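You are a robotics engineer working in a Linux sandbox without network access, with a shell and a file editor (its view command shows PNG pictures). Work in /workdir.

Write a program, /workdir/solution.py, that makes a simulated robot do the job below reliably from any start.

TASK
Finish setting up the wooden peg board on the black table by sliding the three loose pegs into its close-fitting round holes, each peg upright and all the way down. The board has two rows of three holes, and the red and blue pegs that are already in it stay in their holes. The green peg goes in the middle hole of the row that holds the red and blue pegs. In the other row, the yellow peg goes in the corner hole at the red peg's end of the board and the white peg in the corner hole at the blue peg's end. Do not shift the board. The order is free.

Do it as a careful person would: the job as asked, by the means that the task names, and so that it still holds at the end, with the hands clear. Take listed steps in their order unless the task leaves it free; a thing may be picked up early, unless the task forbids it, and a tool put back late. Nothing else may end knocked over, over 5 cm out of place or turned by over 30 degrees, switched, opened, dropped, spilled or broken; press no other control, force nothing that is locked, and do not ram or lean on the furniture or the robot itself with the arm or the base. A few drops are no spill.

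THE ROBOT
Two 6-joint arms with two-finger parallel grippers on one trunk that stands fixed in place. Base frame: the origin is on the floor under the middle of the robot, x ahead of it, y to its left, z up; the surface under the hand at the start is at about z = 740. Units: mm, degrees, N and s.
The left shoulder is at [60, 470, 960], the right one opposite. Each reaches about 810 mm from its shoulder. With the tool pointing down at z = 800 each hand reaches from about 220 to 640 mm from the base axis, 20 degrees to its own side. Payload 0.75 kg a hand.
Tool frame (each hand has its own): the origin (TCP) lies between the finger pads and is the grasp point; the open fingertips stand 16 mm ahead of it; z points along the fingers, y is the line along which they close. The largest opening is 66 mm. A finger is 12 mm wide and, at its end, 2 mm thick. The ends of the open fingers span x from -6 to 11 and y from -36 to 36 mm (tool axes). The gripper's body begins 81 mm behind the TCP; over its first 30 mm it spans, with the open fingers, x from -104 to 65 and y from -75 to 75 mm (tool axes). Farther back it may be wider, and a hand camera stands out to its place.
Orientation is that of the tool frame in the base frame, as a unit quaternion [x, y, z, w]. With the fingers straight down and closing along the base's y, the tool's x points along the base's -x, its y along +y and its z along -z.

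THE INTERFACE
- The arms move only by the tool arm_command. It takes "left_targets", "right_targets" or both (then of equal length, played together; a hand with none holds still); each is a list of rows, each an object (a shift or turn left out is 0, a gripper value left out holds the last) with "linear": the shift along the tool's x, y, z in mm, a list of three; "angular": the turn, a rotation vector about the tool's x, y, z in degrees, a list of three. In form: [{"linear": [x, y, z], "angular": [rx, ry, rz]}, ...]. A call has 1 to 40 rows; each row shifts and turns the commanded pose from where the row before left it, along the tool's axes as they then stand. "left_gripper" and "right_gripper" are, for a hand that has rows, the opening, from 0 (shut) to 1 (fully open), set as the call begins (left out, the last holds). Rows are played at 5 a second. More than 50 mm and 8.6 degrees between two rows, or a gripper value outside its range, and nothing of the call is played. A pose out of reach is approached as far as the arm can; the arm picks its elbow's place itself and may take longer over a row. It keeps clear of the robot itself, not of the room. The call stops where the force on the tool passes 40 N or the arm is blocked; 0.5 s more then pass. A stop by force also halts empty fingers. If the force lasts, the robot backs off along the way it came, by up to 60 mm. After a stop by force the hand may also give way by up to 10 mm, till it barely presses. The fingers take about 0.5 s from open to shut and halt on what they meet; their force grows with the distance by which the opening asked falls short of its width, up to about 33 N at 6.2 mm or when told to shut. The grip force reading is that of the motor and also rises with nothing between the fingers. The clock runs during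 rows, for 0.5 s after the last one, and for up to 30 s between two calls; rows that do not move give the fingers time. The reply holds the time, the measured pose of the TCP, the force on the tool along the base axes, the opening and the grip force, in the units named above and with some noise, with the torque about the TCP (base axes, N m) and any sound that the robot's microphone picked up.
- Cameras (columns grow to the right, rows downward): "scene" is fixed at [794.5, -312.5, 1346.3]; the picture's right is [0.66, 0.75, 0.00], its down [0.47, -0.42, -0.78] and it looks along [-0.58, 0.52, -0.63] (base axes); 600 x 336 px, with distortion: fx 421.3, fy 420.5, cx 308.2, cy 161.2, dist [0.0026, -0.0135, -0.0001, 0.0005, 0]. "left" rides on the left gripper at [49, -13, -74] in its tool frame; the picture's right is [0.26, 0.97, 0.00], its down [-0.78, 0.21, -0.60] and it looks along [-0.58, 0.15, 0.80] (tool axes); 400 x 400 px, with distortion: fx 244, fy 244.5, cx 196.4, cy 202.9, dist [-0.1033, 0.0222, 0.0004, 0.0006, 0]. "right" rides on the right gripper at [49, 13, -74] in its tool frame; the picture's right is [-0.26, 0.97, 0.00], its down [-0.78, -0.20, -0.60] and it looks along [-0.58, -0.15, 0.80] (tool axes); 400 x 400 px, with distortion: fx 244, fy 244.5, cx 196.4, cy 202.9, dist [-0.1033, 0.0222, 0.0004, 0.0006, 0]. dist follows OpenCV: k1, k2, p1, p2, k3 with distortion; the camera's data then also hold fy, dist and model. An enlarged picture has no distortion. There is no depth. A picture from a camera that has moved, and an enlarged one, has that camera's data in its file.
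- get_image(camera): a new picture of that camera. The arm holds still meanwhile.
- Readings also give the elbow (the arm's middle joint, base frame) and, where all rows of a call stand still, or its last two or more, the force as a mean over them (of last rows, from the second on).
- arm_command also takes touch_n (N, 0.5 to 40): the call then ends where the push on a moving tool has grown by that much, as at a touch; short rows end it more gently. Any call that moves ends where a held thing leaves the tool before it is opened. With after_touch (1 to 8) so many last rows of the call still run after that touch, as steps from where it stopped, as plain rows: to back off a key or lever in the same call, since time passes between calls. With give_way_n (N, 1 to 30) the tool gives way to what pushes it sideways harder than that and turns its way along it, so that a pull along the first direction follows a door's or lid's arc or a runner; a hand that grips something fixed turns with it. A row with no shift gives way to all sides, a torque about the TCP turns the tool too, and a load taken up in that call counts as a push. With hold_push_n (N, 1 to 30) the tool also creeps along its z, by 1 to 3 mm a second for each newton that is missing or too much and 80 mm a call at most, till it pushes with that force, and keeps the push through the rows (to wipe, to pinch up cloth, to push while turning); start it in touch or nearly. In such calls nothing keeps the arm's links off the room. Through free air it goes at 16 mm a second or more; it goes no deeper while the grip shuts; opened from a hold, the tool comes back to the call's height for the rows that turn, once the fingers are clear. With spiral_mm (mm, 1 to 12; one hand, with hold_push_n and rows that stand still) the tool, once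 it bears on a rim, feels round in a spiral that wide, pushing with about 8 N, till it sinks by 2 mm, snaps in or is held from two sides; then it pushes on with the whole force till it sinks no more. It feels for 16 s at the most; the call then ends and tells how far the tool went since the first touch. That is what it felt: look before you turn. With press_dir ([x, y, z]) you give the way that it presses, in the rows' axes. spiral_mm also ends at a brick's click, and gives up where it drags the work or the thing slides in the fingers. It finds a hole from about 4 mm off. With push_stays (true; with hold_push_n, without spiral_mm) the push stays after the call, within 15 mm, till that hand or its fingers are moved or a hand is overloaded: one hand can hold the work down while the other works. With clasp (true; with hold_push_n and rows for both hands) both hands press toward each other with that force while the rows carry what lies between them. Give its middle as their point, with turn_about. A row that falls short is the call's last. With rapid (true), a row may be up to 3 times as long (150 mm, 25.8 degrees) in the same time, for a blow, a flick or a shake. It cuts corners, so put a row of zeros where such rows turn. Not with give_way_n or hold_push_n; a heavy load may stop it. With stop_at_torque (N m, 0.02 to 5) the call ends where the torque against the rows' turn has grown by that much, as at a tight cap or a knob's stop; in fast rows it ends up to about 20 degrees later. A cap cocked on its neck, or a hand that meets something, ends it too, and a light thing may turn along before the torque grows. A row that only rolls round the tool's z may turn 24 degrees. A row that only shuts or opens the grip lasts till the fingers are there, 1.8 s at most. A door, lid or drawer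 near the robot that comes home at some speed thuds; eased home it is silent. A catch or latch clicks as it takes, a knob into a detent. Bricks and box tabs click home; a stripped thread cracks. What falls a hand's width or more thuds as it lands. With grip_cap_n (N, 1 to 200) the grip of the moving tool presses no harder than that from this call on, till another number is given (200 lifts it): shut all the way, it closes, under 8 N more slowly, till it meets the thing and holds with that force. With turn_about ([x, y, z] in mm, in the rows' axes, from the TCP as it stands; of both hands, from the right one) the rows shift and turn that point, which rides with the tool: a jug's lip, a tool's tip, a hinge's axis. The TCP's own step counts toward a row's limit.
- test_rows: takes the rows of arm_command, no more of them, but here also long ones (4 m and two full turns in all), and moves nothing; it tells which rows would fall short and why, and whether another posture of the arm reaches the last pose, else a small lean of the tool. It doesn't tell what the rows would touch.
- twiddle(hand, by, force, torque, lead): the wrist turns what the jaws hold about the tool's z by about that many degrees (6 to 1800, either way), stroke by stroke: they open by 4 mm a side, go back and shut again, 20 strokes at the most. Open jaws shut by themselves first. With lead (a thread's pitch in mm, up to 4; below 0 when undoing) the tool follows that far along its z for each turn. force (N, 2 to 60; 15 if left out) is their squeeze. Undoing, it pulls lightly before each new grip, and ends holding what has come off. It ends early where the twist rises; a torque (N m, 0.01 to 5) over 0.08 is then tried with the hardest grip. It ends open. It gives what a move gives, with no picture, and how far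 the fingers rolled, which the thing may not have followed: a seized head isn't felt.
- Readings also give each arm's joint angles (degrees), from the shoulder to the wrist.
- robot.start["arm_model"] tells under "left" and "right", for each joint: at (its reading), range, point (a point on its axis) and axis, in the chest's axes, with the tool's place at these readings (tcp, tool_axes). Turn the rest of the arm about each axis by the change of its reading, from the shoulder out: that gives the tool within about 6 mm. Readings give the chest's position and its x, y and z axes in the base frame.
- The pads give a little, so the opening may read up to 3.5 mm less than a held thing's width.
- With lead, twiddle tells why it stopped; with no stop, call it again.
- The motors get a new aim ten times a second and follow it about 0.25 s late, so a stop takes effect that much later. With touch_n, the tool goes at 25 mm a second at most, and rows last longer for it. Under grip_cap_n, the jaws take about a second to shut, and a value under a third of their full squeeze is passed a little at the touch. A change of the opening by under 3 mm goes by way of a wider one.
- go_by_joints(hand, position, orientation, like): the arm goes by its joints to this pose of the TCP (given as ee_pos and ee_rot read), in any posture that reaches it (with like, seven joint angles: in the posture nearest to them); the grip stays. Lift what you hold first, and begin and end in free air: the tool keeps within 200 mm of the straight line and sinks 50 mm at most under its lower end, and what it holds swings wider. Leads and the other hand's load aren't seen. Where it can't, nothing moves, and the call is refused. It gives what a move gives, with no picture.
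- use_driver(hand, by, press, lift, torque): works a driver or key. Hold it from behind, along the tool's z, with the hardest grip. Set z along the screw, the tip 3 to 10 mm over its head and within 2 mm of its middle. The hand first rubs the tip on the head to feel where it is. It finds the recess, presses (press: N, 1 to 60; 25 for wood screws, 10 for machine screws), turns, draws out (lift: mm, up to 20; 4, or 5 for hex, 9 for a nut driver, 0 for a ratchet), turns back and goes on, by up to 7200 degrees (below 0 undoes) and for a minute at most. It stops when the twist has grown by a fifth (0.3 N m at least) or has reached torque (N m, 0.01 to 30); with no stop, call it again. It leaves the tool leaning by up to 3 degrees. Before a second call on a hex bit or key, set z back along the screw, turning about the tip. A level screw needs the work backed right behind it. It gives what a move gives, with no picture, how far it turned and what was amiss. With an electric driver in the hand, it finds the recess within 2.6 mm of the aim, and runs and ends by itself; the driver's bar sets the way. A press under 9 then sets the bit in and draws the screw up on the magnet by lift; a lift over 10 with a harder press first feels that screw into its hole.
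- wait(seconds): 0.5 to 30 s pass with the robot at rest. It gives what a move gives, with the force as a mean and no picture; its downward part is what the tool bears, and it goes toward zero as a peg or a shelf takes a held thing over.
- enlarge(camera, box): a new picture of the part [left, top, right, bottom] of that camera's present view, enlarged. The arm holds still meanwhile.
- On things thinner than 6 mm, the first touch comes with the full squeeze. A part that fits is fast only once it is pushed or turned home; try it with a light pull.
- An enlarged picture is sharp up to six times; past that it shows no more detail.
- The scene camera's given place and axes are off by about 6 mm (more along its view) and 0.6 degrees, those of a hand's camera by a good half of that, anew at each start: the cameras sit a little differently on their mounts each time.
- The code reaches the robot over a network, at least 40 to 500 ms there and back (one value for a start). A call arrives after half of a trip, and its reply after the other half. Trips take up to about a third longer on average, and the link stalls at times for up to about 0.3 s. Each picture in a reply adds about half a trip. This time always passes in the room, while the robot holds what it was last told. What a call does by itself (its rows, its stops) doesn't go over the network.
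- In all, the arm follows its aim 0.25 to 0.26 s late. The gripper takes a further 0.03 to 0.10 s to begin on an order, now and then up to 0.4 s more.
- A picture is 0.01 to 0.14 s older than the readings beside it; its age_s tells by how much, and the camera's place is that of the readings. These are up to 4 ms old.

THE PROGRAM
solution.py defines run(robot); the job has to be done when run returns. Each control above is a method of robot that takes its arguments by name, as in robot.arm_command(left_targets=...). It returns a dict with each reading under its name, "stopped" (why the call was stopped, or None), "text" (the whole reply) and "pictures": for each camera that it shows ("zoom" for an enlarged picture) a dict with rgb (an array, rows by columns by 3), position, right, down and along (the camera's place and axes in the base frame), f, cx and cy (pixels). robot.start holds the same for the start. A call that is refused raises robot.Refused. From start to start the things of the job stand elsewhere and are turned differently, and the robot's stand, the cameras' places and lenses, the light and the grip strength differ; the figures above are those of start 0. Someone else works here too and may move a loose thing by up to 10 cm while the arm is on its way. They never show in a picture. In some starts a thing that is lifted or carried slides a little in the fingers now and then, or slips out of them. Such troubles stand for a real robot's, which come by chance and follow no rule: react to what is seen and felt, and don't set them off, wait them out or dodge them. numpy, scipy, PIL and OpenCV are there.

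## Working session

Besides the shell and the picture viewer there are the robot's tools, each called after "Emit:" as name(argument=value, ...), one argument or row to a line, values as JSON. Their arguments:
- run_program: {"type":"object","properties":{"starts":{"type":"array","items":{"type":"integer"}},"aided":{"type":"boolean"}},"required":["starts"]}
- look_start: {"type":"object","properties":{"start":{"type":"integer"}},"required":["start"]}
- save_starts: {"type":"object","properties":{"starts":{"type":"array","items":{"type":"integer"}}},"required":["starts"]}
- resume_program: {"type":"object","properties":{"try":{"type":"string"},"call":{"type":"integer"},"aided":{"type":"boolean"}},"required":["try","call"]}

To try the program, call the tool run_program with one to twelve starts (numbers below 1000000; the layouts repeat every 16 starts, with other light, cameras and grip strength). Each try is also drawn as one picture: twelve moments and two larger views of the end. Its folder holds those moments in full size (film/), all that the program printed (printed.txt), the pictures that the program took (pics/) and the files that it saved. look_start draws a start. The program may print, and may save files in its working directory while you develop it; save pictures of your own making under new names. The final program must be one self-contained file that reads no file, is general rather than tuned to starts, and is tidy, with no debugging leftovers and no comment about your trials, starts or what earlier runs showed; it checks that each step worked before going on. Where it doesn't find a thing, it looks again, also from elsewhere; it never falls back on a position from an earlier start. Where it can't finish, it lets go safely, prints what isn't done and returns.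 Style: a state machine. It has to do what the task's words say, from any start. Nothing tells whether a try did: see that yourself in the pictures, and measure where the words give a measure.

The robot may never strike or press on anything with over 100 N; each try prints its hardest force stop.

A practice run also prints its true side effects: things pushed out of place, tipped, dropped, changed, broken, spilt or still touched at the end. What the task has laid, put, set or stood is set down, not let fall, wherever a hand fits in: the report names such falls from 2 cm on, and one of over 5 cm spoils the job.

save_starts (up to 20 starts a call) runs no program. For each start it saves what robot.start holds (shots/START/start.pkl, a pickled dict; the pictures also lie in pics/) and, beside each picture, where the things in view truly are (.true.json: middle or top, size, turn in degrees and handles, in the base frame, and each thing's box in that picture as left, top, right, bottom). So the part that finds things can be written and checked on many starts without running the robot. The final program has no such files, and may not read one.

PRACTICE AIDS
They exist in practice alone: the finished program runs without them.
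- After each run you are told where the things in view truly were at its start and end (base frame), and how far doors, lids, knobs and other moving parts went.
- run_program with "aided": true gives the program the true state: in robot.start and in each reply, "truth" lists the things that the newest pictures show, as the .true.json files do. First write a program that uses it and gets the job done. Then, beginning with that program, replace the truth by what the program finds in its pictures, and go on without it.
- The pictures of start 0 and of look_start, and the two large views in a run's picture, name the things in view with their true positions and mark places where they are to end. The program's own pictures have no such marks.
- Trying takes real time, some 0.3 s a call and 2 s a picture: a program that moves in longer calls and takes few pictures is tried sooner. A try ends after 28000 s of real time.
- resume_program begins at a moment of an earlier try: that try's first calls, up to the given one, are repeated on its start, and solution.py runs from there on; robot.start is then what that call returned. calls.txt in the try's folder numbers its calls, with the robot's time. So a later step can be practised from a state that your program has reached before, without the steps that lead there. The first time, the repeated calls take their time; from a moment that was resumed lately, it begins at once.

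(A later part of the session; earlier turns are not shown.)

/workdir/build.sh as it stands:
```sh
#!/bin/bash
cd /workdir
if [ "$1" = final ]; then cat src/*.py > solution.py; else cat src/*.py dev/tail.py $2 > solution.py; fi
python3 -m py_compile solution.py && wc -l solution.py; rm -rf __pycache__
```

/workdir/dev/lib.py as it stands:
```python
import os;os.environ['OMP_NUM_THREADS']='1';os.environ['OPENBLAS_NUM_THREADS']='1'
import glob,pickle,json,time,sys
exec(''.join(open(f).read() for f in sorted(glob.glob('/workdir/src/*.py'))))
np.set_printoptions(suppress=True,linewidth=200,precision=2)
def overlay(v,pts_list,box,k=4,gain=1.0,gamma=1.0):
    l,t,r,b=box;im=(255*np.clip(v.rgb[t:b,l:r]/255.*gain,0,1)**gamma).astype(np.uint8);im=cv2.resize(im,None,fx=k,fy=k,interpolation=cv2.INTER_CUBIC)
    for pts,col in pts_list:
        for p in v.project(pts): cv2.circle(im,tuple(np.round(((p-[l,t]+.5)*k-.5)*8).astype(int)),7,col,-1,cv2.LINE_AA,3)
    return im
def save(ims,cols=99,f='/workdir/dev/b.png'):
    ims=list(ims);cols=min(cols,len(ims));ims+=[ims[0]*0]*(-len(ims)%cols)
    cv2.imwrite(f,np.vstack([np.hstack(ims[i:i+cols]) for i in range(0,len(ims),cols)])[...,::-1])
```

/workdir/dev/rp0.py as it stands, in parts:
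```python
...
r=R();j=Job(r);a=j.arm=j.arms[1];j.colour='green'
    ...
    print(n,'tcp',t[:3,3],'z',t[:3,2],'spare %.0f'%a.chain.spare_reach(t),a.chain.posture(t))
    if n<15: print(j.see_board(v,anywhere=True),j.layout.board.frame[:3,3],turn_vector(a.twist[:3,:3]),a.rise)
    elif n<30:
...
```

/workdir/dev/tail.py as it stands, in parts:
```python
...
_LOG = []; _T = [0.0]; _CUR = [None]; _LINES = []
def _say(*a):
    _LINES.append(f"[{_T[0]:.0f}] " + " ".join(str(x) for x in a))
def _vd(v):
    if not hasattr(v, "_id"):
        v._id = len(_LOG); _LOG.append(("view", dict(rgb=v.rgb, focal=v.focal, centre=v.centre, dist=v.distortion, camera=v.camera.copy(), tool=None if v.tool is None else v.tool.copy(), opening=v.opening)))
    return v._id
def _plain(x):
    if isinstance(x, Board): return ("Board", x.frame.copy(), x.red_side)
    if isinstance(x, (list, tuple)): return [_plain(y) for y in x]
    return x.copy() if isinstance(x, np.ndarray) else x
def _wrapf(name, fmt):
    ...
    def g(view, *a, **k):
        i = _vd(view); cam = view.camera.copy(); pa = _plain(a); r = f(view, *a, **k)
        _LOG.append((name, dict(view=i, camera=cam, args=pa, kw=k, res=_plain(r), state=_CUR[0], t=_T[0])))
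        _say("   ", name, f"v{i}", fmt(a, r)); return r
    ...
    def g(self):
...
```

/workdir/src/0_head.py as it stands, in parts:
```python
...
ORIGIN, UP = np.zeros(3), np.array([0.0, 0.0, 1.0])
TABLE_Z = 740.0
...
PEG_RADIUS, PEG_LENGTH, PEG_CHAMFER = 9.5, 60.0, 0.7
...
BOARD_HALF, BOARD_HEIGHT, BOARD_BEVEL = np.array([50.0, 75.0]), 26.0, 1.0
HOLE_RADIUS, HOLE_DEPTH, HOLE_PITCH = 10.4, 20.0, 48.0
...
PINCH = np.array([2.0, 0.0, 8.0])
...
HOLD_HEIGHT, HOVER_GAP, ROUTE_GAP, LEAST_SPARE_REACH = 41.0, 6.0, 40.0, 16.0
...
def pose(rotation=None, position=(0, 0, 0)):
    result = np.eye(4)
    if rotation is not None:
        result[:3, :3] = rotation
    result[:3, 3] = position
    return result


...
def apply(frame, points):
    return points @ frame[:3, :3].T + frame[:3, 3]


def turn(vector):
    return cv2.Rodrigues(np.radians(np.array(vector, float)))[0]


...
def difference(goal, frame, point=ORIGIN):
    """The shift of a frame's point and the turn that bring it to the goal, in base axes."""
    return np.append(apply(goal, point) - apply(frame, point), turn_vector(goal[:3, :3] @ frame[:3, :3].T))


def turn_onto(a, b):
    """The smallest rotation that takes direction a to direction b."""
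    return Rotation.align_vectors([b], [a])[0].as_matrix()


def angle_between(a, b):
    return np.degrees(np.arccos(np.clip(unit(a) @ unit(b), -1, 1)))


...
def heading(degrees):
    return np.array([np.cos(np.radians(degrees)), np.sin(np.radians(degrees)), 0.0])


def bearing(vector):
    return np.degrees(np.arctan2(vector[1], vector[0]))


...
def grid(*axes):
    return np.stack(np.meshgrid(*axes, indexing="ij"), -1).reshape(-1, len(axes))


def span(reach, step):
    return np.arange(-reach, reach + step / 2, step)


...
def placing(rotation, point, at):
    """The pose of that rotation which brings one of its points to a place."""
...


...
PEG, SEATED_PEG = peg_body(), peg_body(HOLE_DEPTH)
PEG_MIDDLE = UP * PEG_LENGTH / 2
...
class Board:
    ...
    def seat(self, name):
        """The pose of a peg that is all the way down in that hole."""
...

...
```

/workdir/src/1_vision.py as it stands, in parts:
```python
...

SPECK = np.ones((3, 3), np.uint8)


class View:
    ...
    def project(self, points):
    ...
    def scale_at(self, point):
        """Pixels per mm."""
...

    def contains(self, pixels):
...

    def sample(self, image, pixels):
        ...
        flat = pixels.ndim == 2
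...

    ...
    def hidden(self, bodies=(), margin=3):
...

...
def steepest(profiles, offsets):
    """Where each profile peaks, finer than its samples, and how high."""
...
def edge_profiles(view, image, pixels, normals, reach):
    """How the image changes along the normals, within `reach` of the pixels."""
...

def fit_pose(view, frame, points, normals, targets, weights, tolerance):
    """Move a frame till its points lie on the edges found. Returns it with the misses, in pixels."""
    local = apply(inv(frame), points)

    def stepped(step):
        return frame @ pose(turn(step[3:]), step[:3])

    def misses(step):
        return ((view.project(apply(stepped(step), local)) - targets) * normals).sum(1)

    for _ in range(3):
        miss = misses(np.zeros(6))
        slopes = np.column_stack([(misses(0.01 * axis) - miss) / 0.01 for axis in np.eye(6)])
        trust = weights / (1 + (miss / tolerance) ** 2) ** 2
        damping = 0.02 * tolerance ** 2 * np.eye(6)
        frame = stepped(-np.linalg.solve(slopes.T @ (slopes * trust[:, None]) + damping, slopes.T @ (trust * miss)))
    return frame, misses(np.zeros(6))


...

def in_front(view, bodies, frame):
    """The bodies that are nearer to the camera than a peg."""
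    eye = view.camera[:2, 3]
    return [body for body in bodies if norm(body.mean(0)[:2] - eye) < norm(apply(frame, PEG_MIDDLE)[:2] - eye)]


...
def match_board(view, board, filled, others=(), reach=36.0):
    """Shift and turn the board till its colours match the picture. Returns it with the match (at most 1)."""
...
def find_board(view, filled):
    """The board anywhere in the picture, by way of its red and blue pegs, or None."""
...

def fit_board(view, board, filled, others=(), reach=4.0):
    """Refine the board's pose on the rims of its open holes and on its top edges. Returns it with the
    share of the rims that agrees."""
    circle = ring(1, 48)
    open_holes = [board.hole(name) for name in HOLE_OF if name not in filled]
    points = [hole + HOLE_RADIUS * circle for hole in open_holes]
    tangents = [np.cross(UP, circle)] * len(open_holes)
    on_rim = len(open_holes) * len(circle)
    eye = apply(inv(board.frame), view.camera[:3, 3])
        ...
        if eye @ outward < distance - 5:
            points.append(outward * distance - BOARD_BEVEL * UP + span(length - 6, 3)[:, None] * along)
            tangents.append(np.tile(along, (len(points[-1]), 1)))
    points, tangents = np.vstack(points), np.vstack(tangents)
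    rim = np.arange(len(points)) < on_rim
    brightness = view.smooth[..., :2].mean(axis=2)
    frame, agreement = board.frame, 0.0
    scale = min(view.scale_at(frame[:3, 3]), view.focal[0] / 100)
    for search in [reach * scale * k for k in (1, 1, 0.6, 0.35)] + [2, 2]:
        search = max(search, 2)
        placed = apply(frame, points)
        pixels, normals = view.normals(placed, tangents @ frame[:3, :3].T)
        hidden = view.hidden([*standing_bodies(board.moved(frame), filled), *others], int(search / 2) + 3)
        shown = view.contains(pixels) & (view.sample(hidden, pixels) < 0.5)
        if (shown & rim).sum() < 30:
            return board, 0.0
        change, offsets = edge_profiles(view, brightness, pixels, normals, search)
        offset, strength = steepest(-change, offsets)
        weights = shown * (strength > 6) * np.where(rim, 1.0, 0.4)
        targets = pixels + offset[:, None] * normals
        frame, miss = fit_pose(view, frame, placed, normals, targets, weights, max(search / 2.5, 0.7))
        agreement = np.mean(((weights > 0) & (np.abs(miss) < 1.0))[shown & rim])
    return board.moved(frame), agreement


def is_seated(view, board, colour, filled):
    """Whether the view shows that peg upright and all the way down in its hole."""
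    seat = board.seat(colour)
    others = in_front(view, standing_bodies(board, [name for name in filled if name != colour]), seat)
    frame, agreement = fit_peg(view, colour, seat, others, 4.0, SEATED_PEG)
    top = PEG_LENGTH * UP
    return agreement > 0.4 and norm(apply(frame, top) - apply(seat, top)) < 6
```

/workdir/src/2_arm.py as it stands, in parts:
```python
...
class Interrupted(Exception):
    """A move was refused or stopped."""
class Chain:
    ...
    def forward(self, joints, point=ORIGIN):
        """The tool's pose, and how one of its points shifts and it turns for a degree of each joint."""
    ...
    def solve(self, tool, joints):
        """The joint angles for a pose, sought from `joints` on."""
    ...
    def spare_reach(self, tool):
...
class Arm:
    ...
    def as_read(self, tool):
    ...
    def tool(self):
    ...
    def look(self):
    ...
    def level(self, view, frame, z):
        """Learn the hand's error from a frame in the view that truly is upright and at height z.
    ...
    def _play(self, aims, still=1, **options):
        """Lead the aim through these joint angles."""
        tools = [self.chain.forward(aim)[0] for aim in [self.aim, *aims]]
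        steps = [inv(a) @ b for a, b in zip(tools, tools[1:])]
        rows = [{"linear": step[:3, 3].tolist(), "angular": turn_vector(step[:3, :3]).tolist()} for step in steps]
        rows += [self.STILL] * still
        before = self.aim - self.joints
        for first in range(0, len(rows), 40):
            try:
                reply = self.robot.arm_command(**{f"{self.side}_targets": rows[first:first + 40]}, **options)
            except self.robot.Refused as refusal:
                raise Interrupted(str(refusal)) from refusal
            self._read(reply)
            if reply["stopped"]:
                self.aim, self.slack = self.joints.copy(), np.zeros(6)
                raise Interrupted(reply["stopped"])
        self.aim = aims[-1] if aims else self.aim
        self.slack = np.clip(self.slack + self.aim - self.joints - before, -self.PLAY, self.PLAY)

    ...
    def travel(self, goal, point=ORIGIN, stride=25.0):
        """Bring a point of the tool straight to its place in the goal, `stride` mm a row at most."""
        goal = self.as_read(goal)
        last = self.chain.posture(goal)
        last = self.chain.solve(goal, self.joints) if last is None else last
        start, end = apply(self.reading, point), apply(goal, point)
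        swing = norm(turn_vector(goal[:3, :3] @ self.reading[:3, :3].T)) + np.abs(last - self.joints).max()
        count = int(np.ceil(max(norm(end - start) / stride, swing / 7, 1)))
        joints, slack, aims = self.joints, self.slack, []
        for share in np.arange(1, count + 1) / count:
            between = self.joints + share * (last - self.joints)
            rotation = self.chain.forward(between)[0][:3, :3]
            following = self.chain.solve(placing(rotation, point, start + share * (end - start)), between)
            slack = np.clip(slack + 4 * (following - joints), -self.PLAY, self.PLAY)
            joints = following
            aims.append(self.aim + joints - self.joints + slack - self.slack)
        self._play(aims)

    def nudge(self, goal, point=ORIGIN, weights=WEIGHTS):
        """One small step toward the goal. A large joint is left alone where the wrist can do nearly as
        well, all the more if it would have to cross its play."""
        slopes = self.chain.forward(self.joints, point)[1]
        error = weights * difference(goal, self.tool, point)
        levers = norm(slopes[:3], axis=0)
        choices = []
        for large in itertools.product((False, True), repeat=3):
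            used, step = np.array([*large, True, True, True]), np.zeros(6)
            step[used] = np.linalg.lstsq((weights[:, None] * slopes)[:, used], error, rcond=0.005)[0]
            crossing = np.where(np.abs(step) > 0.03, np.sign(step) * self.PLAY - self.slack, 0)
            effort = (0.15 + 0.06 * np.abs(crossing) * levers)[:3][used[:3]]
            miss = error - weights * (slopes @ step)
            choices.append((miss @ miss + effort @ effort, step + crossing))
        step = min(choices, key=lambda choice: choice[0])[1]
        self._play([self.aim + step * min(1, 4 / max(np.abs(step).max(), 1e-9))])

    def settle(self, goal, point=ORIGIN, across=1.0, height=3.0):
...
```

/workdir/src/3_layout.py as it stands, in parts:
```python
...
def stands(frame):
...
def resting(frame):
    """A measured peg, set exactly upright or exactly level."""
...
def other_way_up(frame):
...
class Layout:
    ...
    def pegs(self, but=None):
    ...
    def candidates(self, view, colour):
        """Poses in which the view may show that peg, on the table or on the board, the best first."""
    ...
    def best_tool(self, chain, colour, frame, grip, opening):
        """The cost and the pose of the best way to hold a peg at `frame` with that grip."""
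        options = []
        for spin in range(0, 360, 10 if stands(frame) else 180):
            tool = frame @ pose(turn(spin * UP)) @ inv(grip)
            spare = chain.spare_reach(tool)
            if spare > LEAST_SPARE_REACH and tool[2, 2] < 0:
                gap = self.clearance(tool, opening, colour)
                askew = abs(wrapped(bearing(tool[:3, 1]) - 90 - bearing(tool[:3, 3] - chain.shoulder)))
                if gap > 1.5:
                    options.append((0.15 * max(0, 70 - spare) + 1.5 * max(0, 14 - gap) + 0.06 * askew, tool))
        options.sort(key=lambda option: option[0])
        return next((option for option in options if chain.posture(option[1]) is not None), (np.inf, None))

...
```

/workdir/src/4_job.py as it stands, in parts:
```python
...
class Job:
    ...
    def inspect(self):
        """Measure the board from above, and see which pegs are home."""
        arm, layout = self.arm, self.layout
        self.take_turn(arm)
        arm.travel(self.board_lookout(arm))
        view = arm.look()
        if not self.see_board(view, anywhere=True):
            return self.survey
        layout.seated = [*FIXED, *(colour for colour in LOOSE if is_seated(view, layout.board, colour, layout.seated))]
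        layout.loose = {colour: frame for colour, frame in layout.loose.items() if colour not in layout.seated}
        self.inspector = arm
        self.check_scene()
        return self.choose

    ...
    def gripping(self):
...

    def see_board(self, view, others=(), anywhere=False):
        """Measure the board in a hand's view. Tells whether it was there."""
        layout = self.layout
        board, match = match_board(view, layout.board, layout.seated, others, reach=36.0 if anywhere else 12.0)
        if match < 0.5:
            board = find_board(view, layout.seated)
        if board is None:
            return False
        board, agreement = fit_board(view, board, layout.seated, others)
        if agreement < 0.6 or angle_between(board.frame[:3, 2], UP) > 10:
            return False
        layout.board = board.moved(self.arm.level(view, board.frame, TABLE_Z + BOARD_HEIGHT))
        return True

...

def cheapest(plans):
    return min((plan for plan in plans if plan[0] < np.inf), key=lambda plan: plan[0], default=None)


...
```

View /workdir/dev/b.png

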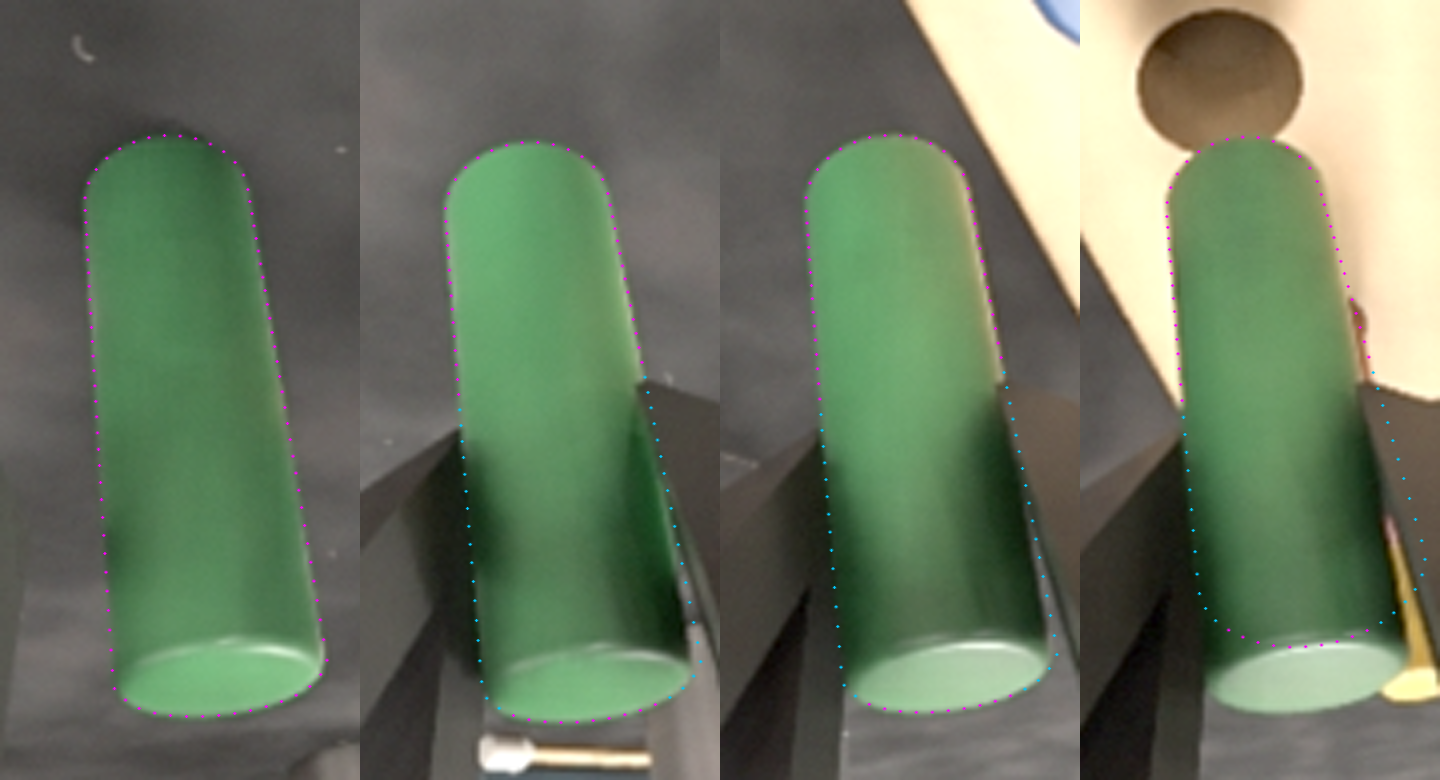

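```bash
cd /workdir && python3 - <<'EOF'
p='/workdir/src/1_vision.py';s=open(p).read()
a=s.index('def fit_pose(');b=s.index('def in_front(')
new='''def fit_pose(view, frame, points, normals, targets, weights, tolerance, prior):
    """Move a frame till its points lie on the edges found. The prior is (a pose, a point of it, how far
    that may be off in mm and degrees). Returns the frame with the misses, in pixels."""
    anchor, point, doubt = prior
    stiffness = np.repeat(EDGE_NOISE / np.array(doubt), 3) ** 2

    def stepped(step):
        pivot = apply(frame, point)
        return placing(turn(step[3:]), pivot, pivot + step[:3]) @ frame

    def misses(step):
        return ((view.project(apply(stepped(step), points)) - targets) * normals).sum(1)

    for _ in range(3):
        miss = misses(np.zeros(6))
        slopes = np.column_stack([(misses(0.01 * axis) - miss) / 0.01 for axis in np.eye(6)])
        trust = weights / (1 + (miss / tolerance) ** 2) ** 2
        pull = stiffness * difference(anchor, frame, point) - slopes.T @ (trust * miss)
        frame = stepped(np.linalg.solve(slopes.T @ (slopes * trust[:, None]) + np.diag(stiffness), pull))
    return frame, misses(np.zeros(6))


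def peg_edges(view, frame, start):
    """Points, tangents and weights, in the peg's frame, of the edges that the camera sees from `start` mm
    up: the two sides, the rim of an end that faces it, and the near arc of one that faces away."""
    eye = apply(inv(frame), view.camera[:3, 3])
    distance, edges = norm(eye[:2]), []
    half = np.degrees(np.arccos(PEG_RADIUS / distance)) if distance > 1.5 * PEG_RADIUS else 0
    inset = PEG_CHAMFER / 2
    for z, faces in ((start + inset, eye[2] < start), (PEG_LENGTH - inset, eye[2] > PEG_LENGTH)):
        for angle in np.arange(-176, 180, 8):
            outward, near = heading(bearing(eye) + angle), abs(angle) < half
            if faces or near:
                edges.append(((PEG_RADIUS - inset) * outward + z * UP, np.cross(UP, outward), 0.4 if faces and near else 1))
    for angle, z in itertools.product((-half, half) if half else (), np.arange(start + 2, PEG_LENGTH - 1, 1.5)):
        edges.append((PEG_RADIUS * heading(bearing(eye) + angle) + z * UP, UP, 1))
    return [np.array(part, float) for part in zip(*edges)]


def variants(frame, pivot, shifts, turns):
    """The frame shifted in each of these ways, and then turned about the pivot in each of those."""
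    moved = np.tile(frame, (len(shifts), 1, 1))
    moved[:, :3, 3] += shifts
    return np.vstack([placing(turn(vector), pivot, pivot) @ moved for vector in turns])


def around(view, frame, reach):
    """Poses near that of a peg which stands or lies on something."""
    centre = apply(frame, PEG_MIDDLE)
    across = span(reach, 1.2 / view.scale_at(centre))
    sight = (view.camera[:3, 3] - centre) / (view.camera[2, 3] - centre[2])
    shifts = grid(across, across, span(reach, reach / 2)) @ np.array([[1, 0, 0], [0, 1, 0], sight])
    return variants(frame, centre, shifts, np.outer([0] if frame[2, 2] > 0.7 else span(9, 3), UP))


def in_fingers(view, frame, slide, swing):
    """Poses that a held peg takes as it slides and swings between the fingers."""
    closing = view.tool[:3, 1]
    shifts = grid(span(slide, 0.7), span(1.2, 0.4)) @ np.array([frame[:3, 2], closing])
    return variants(frame, apply(view.tool, PINCH), shifts, np.outer(span(swing, 1.5), closing))


def fit_peg(view, colour, frame, trials, doubt, others=(), start=0.0):
    """The best of the trial poses around `frame`, refined on the peg's edges. Returns it with the share
    of the edges that agrees."""
    shade = np.log(view.smooth + 20)
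    clear = 1 - view.hidden(others).astype(np.float32)
    core = grid([0], [0], np.linspace(start + 3, PEG_LENGTH - 12, 16))
    points, tangents, weights = peg_edges(view, frame, start)
    normals = view.normals(apply(frame, points), tangents @ frame[:3, :3].T)[1]

    def seen(poses, local):
        pixels = view.project(local @ poses[:, :3, :3].transpose(0, 2, 1) + poses[:, None, :3, 3])
        return pixels, view.contains(pixels) * view.sample(clear, pixels)

    def colouring(poses):
        pixels, shown = seen(poses, core)
        return (view.sample(view.masks[colour], pixels) * shown).sum(1) / (shown.sum(1) + 1)

    def scores(poses):
        pixels, shown = seen(poses, points)
        contrast = norm(view.sample(shade, pixels + normals) - view.sample(shade, pixels - normals), axis=-1)
        return ((np.minimum(contrast / 0.3, 1) - 0.4) * shown * weights).mean(1) + 0.3 * colouring(poses)

    parts = np.array_split(trials, 1 + len(trials) // 2000)
    frame = trials[np.concatenate([scores(part) for part in parts]).argmax()]
    prior = (frame, HOLD_HEIGHT * UP, doubt)
    for search in (3, 2, 2, 1):
        points, tangents, weights = peg_edges(view, frame, start)
        pixels, normals = view.normals(apply(frame, points), tangents @ frame[:3, :3].T)
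        weights = weights * seen(frame[None], points)[1][0]
        change, offsets = edge_profiles(view, view.smooth, pixels, normals, search)
        offset, strength = steepest(norm(change, axis=2), offsets)
        sharp = strength > 2 + 0.03 * view.sample(view.smooth, pixels).mean(1)
        frame, miss = fit_pose(view, frame, points, normals, pixels + offset[:, None] * normals, weights * sharp,
                               max(search / 2.5, 0.6), prior)
    agreement = weights @ (sharp & (np.abs(miss) < 0.7)) / max(weights.sum(), 0.3 * len(weights))
    return frame, agreement * min(1, 2 * colouring(frame[None])[0])


'''
s=s[:a]+new+s[b:]
s=s.replace('''SPECK = np.ones((3, 3), np.uint8)
''','''SPECK = np.ones((3, 3), np.uint8)
EDGE_NOISE = 1.0
''')
s=s.replace('''def fit_board(view, board, filled, others=(), reach=4.0):''','''def fit_board(view, board, filled, others, doubt):''')
s=s.replace('''    for search in [reach * scale * k for k in (1, 1, 0.6, 0.35)] + [2, 2]:
        search = max(search, 2)
        placed = apply(frame, points)
        pixels, normals = view.normals(placed, tangents @ frame[:3, :3].T)
''','''    for search in [scale * mm for mm in (4, 4, 2.5, 1.5)] + [2, 2]:
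        search = max(search, 2)
        pixels, normals = view.normals(apply(frame, points), tangents @ frame[:3, :3].T)
''')
s=s.replace('''        frame, miss = fit_pose(view, frame, placed, normals, targets, weights, max(search / 2.5, 0.7))
''','''        frame, miss = fit_pose(view, frame, points, normals, targets, weights, max(search / 2.5, 0.7),
                               (board.frame, ORIGIN, doubt))
''')
s=s.replace("(shown & rim).sum() < 30","(shown & rim).sum() < 18")
s=s.replace('''    frame, agreement = fit_peg(view, colour, seat, others, 4.0, SEATED_PEG)
''','''    frame, agreement = fit_peg(view, colour, seat, around(view, seat, 2.0), (2.0, 2.0), others, HOLE_DEPTH)
''')
open(p,'w').write(s)

p='/workdir/src/4_job.py';s=open(p).read()
a=s.index('    def see_board(');b=s.index('def cheapest(')
s=s[:a]+'''    def see_board(self, view, others=(), fresh=False):
        """Measure the board in a hand's view. Tells whether it was there."""
        layout = self.layout
        board, match = match_board(view, layout.board, layout.seated, others, reach=12.0 if fresh else 36.0)
        if match < 0.5:
            board, fresh = find_board(view, layout.seated), False
        if board is None:
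            return False
        fresh = fresh and norm((board.frame - layout.board.frame)[:3, 3]) < 8
        guesses = [(layout.board, (2.0, 0.5))] * fresh + [(board, (6.0, 3.0))]
        for guess, doubt in guesses:
            board, agreement = fit_board(view, guess, layout.seated, others, doubt)
            if agreement > 0.7 and angle_between(board.frame[:3, 2], UP) < 10:
                layout.board = board.moved(self.arm.level(view, board.frame, TABLE_Z + BOARD_HEIGHT))
                return True
        return False

    def see_peg(self, view, expected, near):
        """The pose of the chosen peg in a hand's view, or None."""
        others = [apply(frame, PEG) for frame in self.layout.pegs(but=self.colour)]
        guesses = [expected] * near + self.layout.candidates(view, self.colour)[:4]
        fits = [fit_peg(view, self.colour, guess, around(view, guess, 6.0), (5.0, 2.0), in_front(view, others, guess))
                for guess in guesses]
        frame, agreement = max(fits, key=lambda fit: fit[1], default=(None, 0))
        if agreement < 0.5:
            return None
        return resting(other_way_up(frame) if frame[:3, 2] @ expected[:3, 2] < 0 and not stands(frame) else frame)

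    def watch(self):
        """Measure the peg in the fingers, and the board if it is in view. Tells whether the peg is there."""
        if not self.gripping():
            return False
        view = self.arm.look()
        peg = view.tool @ self.grip
        frame, agreement = fit_peg(view, self.colour, peg, in_fingers(view, peg, 28.0, 45.0), (1.5, 3.0))
        if agreement > 0.45:
            self.grip = inv(view.tool) @ frame
        self.board_seen = self.see_board(view, [apply(view.tool @ self.grip, PEG)], fresh=True)
        return True


'''+s[b:]
s=s.replace("self.see_board(view, anywhere=True)","self.see_board(view)")
open(p,'w').write(s)

p='/workdir/src/3_layout.py';s=open(p).read()
s=s.replace("1.5 * max(0, 14 - gap)","max(0, 11 - gap)")
open(p,'w').write(s)

p='/workdir/src/2_arm.py';s=open(p).read()
s=s.replace('''        tools = [self.chain.forward(aim)[0] for aim in [self.aim, *aims]]
        steps = [inv(a) @ b for a, b in zip(tools, tools[1:])]
''','''        path = [self.aim]
        for aim in aims:
            change = difference(self.chain.forward(aim)[0], self.chain.forward(path[-1])[0])
            count = int(max(norm(change[:3]) / 42, norm(change[3:]) / 7.2)) + 1
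            path += list(np.linspace(path[-1], aim, count + 1)[1:])
        tools = [self.chain.forward(aim)[0] for aim in path]
        if min(self.chain.spare_reach(tool) for tool in tools[-1:]) < 4:
            raise Interrupted("the goal is out of reach")
        steps = [inv(a) @ b for a, b in zip(tools, tools[1:])]
''').replace("min(self.chain.spare_reach(tool) for tool in tools[-1:])","self.chain.spare_reach(tools[-1])")
s=s.replace("self.aim = aims[-1] if aims else self.aim","self.aim = path[-1]")
s=s.replace('''        goal = self.as_read(goal)
        last =''','''        goal = self.as_read(goal)
        if self.chain.spare_reach(goal) < 6:
            raise Interrupted("the goal is out of reach")
        last =''')
s=s.replace('''        self._play([self.aim + step * min(1, 4 / max(np.abs(step).max(), 1e-9))])
''','''        aim = self.aim + step * min(1, 4 / max(np.abs(step).max(), 1e-9))
        self._play([np.clip(aim, self.joints - self.MOST_LEAD, self.joints + self.MOST_LEAD)])
''')
s=s.replace('''    STILL =''','''    MOST_LEAD = 7.0
    STILL =''')
open(p,'w').write(s)
p='/workdir/dev/tail.py';s=open(p).read()
s=s.replace("pa = _plain(a);","pa = _plain([None if isinstance(x, np.ndarray) and x.ndim == 3 else x for x in a]);")
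open(p,'w').write(s)
EOF
sed -i 's/j.see_board(v,anywhere=True)/j.see_board(v)/' dev/rp0.py; time timeout 300 python3 dev/rp0.py | grep -v tcp; python3 dev/t_plan.py | cut -c1-75 | grep -E "lean[23]"
```

```text
[ 48.16  16.35 -72.88] [ 49.09  12.26 -74.04]
True [423.74  49.94 766.  ] [ 0.93  0.47 -0.17] 2.977731103920405
  peg [518.44 -69.   743.38]
  peg [518.19 -68.66 743.31]
  peg [518.4  -68.24 742.67]
 0 | g r 14 lean25 sp82/32 gap27/11 az-1/27 r3 | w r 4 lean15 sp135/75 gap7
 2 | g l 9 lean20 sp27/194 gap46/11 az1/-18 r3 | w l 4 lean10 sp61/149 gap1
 5 | g r 8 lean25 sp126/71 gap40/11 az-5/19 r3 | w r 3 lean10 sp128/87 gap3
11 | g r 8 lean20 sp112/59 gap37/11 az-1/20 r3 | w r 3 lean10 sp152/96 gap6
12 | g r 8 lean25 sp75/66 gap44/11 az-2/24 r3 | w r 3 lean10 sp212/88 gap66
14 | g r 8 lean25 sp63/71 gap36/11 az-4/22 r2 | w r 3 lean10 sp169/91 gap33Traceback (most recent call last):
  File "/workdir/dev/rp0.py", line 17, in <module>
    ok=j.watch();print('  ',j.grip[:3,3],'lean %.1f'%angle_between(j.grip[:3,2],-UP),j.board_seen,j.layout.board.frame[:3,3],turn_vector(a.twist[:3,:3]),round(a.rise,1),'foot-mouth',(a.corrected(t)@j.grip)[:3,3]-j.layout.board.mouth('green'),np.degrees((a.corrected(t)@j.grip)[:2,2]))
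  File "<string>", line 1232, in watch
  File "<string>", line 1204, in see_board
TypeError: can't multiply sequence by non-int of type 'numpy.bool'

real	0m13.887s
user	0m10.931s
sys	0m3.133s
```

```bash
cd /workdir && wc -l src/*; sed -i 's/        fresh = fresh and norm((board.frame - layout.board.frame)\[:3, 3\]) < 8/        fresh = bool(fresh and norm((board.frame - layout.board.frame)[:3, 3]) < 8)/' src/4_job.py; time timeout 300 python3 dev/rp0.py | grep -v tcp
```

```text
  168 src/0_head.py
  406 src/1_vision.py
  217 src/2_arm.py
   95 src/3_layout.py
  355 src/4_job.py
 1241 total
[ 48.16  16.35 -72.88] [ 49.09  12.26 -74.04]
True [423.74  49.94 766.  ] [ 0.93  0.47 -0.17] 2.977731103920405
  peg [518.44 -69.   743.38]
  peg [518.19 -68.66 743.31]
  peg [518.4  -68.24 742.67]
   [21.09 -0.53 43.29] lean 28.1 False [423.74  49.94 766.  ] [ 0.93  0.47 -0.17] 3.0 foot-mouth [  72.46 -117.16   22.39] [-1.72 -0.49]
   [21.62 -0.45 44.13] lean 28.2 True [426.09  53.75 766.  ] [ 1.04  0.59 -0.22] -0.2 foot-mouth [ 45.27 -54.95  15.82] [-0.96  0.43]
   [21.76 -0.44 44.31] lean 29.5 True [424.08  52.91 766.  ] [ 1.15  0.59 -0.28] 0.4 foot-mouth [ 34.48 -21.13  17.45] [-0.18  1.86]
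   [21.48 -0.67 44.83] lean 30.2 True [422.99  51.69 766.  ] [ 1.03  0.49 -0.23] 0.6 foot-mouth [-0.56  2.9  17.47] [0.31 2.36]
   [21.79 -0.69 44.77] lean 30.8 True [423.07  51.68 766.  ] [ 1.    0.53 -0.21] 0.3 foot-mouth [-1.26  0.14  4.95] [0.69 3.12]
   [21.5  -0.62 44.88] lean 30.4 True [422.8   52.66 766.  ] [ 0.86  0.48 -0.15] 0.6 foot-mouth [ 1.36 -1.24 30.21] [1.64 8.75]
   [21.35 -0.71 44.83] lean 30.2 True [422.49  51.02 766.  ] [ 0.65  0.53 -0.08] 1.1 foot-mouth [-12.38 -16.67   3.59] [ 4.01 12.75]
   [21.27 -0.58 44.9 ] lean 30.2 False [422.49  51.02 766.  ] [ 0.65  0.53 -0.08] 1.1 foot-mouth [-47.17 -62.86  18.38] [ 3.   13.32]
   [21.66 -0.61 46.55] lean 29.6 True [434.28  45.22 766.  ] [ 0.8   0.29 -0.13] 1.4 foot-mouth [-154.64 -171.15    2.78] [ 4.01 11.46]
real	0m25.744s
user	0m22.902s
sys	0m4.294s
```

```bash
cd /workdir && cat > dev/rp2.py <<'EOF'
exec(open('dev/rp0.py').read().split('for f in')[0])
g0=pose(turn_onto(UP,-np.array([.5,0,.866])),[21.6,-.55,44.5])
for gam,sig in((1,.7),(1.5,.7),(2.2,.7),(1,.4),(2.2,.4)):
  o=[]
  for n in (32,36,38,41,47,60,73,83,97):
    r.f=f'runs/005_start0/pics/{n:03d}_right';a.opening=17
    v=a.look();v.smooth=cv2.GaussianBlur((255*(v.rgb/255.)**gam).astype(np.float32),(0,0),sig)
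    p=v.tool@g0;fr,ag=fit_peg(v,'green',p,in_fingers(v,p,2.1,1.5),(3,5));g=inv(v.tool)@fr
    o.append(f'{g[0,3]:.1f},{g[2,3]:.1f},{angle_between(g[:3,2],-UP):.0f},{ag:.1f}')
  print(gam,sig,' | '.join(o))
EOF
timeout 300 python3 dev/rp2.py
```

```text
[ 48.16  16.35 -72.88] [ 49.09  12.26 -74.04]
1 0.7 21.1,43.3,28,1.0 | 21.8,44.5,30,1.0 | 21.8,44.5,30,1.0 | 21.5,44.9,30,0.8 | 21.8,44.8,31,0.9 | 21.5,44.8,30,0.8 | 21.3,44.9,30,0.9 | 21.3,44.9,30,0.9 | 21.7,46.5,30,0.9
1.5 0.7 21.1,43.4,28,1.0 | 21.8,44.6,30,1.0 | 21.8,44.6,31,1.0 | 21.5,45.0,31,0.9 | 21.8,44.9,31,1.0 | 21.6,44.8,30,0.8 | 21.4,44.8,30,0.9 | 21.3,44.9,30,0.9 | 21.6,46.6,30,1.0
2.2 0.7 21.0,43.6,28,1.0 | 21.7,44.7,30,1.0 | 21.7,44.8,31,1.0 | 21.6,45.0,31,0.9 | 21.7,45.0,31,1.0 | 21.7,44.8,31,0.8 | 21.4,44.8,30,0.9 | 21.4,44.9,30,0.9 | 21.6,46.7,30,1.0
1 0.4 21.1,43.3,28,0.9 | 21.8,44.5,30,1.0 | 21.9,44.5,31,1.0 | 21.5,44.9,31,0.9 | 21.8,44.8,31,1.0 | 21.5,44.8,30,0.9 | 21.3,44.8,30,0.9 | 21.3,44.9,30,0.9 | 21.7,46.5,30,0.9
2.2 0.4 21.0,43.6,28,0.9 | 21.7,44.8,31,1.0 | 21.7,44.8,31,1.0 | 21.6,45.0,31,1.0 | 21.8,44.9,31,1.0 | 21.7,44.8,31,0.9 | 21.4,44.9,30,0.9 | 21.4,44.9,30,0.9 | 21.6,46.6,30,1.0
```

```bash
cd /workdir && python3 - <<'EOF'
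p='/workdir/src/4_job.py';s=open(p).read()
s=s.replace('''        self.board_seen = self.see_board(view, [apply(view.tool @ self.grip, PEG)], fresh=True)
''','''        near = self.layout.board.distance(peg[:3, 3]) < 80
        self.board_seen = near and self.see_board(view, [apply(view.tool @ self.grip, PEG)], fresh=True)
''')
open(p,'w').write(s)
EOF
cat > dev/extra.py <<'EOF'
def _ex(job, name):
    if name == "release":
        v = job.arm.look(); _vd(v)
        p = v.tool @ job.grip
        fr, ag = fit_peg(v, job.colour, p, in_fingers(v, p, 4.2, 3.0), (1.5, 3.0), (), HOLE_DEPTH)
        _say("    seated: peg-seat", fr[:3, 3] - job.layout.board.seat(job.colour)[:3, 3], "F", _LOG[-4][1].get("rep", {}).get(job.arm.side + "_ft_force") if _LOG[-4][0] == "call" else "")
_EXTRA.append(_ex)
EOF
./build.sh dev dev/extra.py
```

```text
1313 solution.py
```

Emit:
run_program(
  starts=[0],
)

```text
start 0: the program ran to its end; ended at 543 s after 301 calls; force stops 0; side effects: none; picture: runs/006_start0/film.png
truly, at the start (base frame, mm): wooden peg middle [518.0, -67.0, 770.0], turned -159.0 degrees; back middle hole top [448.0, 50.0, 746.0], turned -90.0 degrees; wooden peg middle [444.0, 180.0, 770.0], turned -90.0 degrees; front left hole top [400.0, 98.0, 746.0], turned -90.0 degrees; wooden peg middle [416.0, -88.0, 770.0], turned 5.0 degrees; front right hole top [400.0, 2.0, 746.0], turned -90.0 degrees; wooden peg middle [448.0, 2.0, 776.0], turned -90.0 degrees; peg board middle [424.0, 50.0, 753.0], turned -90.0 degrees; wooden peg middle [448.0, 98.0, 776.0], turned -90.0 degrees; tumbler middle [595.0, 130.0, 786.0], turned -90.0 degrees
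truly, at the end (base frame, mm): wooden peg middle [445.0, 49.0, 776.0], turned -118.0 degrees; back middle hole top [445.0, 50.0, 746.0], turned -90.0 degrees; wooden peg middle [399.0, 57.0, 776.0], turned -165.0 degrees; front left hole top [397.0, 98.0, 746.0], turned -90.0 degrees; wooden peg middle [421.0, 8.0, 775.0], turned 124.0 degrees; front right hole top [397.0, 2.0, 746.0], turned -90.0 degrees; foam ball middle [626.0, -401.0, 772.0], turned -87.0 degrees; foam ball middle [658.0, -592.0, 773.0], turned -75.0 degrees; spare ball middle [690.0, 493.0, 775.0], turned -90.0 degrees; wooden peg middle [445.0, 98.0, 776.0], turned -90.0 degrees; spare ball middle [684.0, 566.0, 775.0], turned -90.0 degrees; second target rod middle [702.0, -396.0, 774.0], turned to 0.0 degrees (shut 0.0, open 8.0)
truly, parts that move: second target rod turns from 0 (shut) to 8 (open) degrees: 0 at the start, 0 to 0 on the way, 0 at the end; first target rod turns from 0 (shut) to 8 (open) degrees: -0 at the start, -0 to -0 on the way, -0 at the end
Not done: the white peg is not in its hole.
SiiAGLccccaIR iAGLcccaIR iiAGLcccaIR iSiSiSiSiSiSiSiSiSiSF | calls 301 pics 68 t 543 real 522
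```

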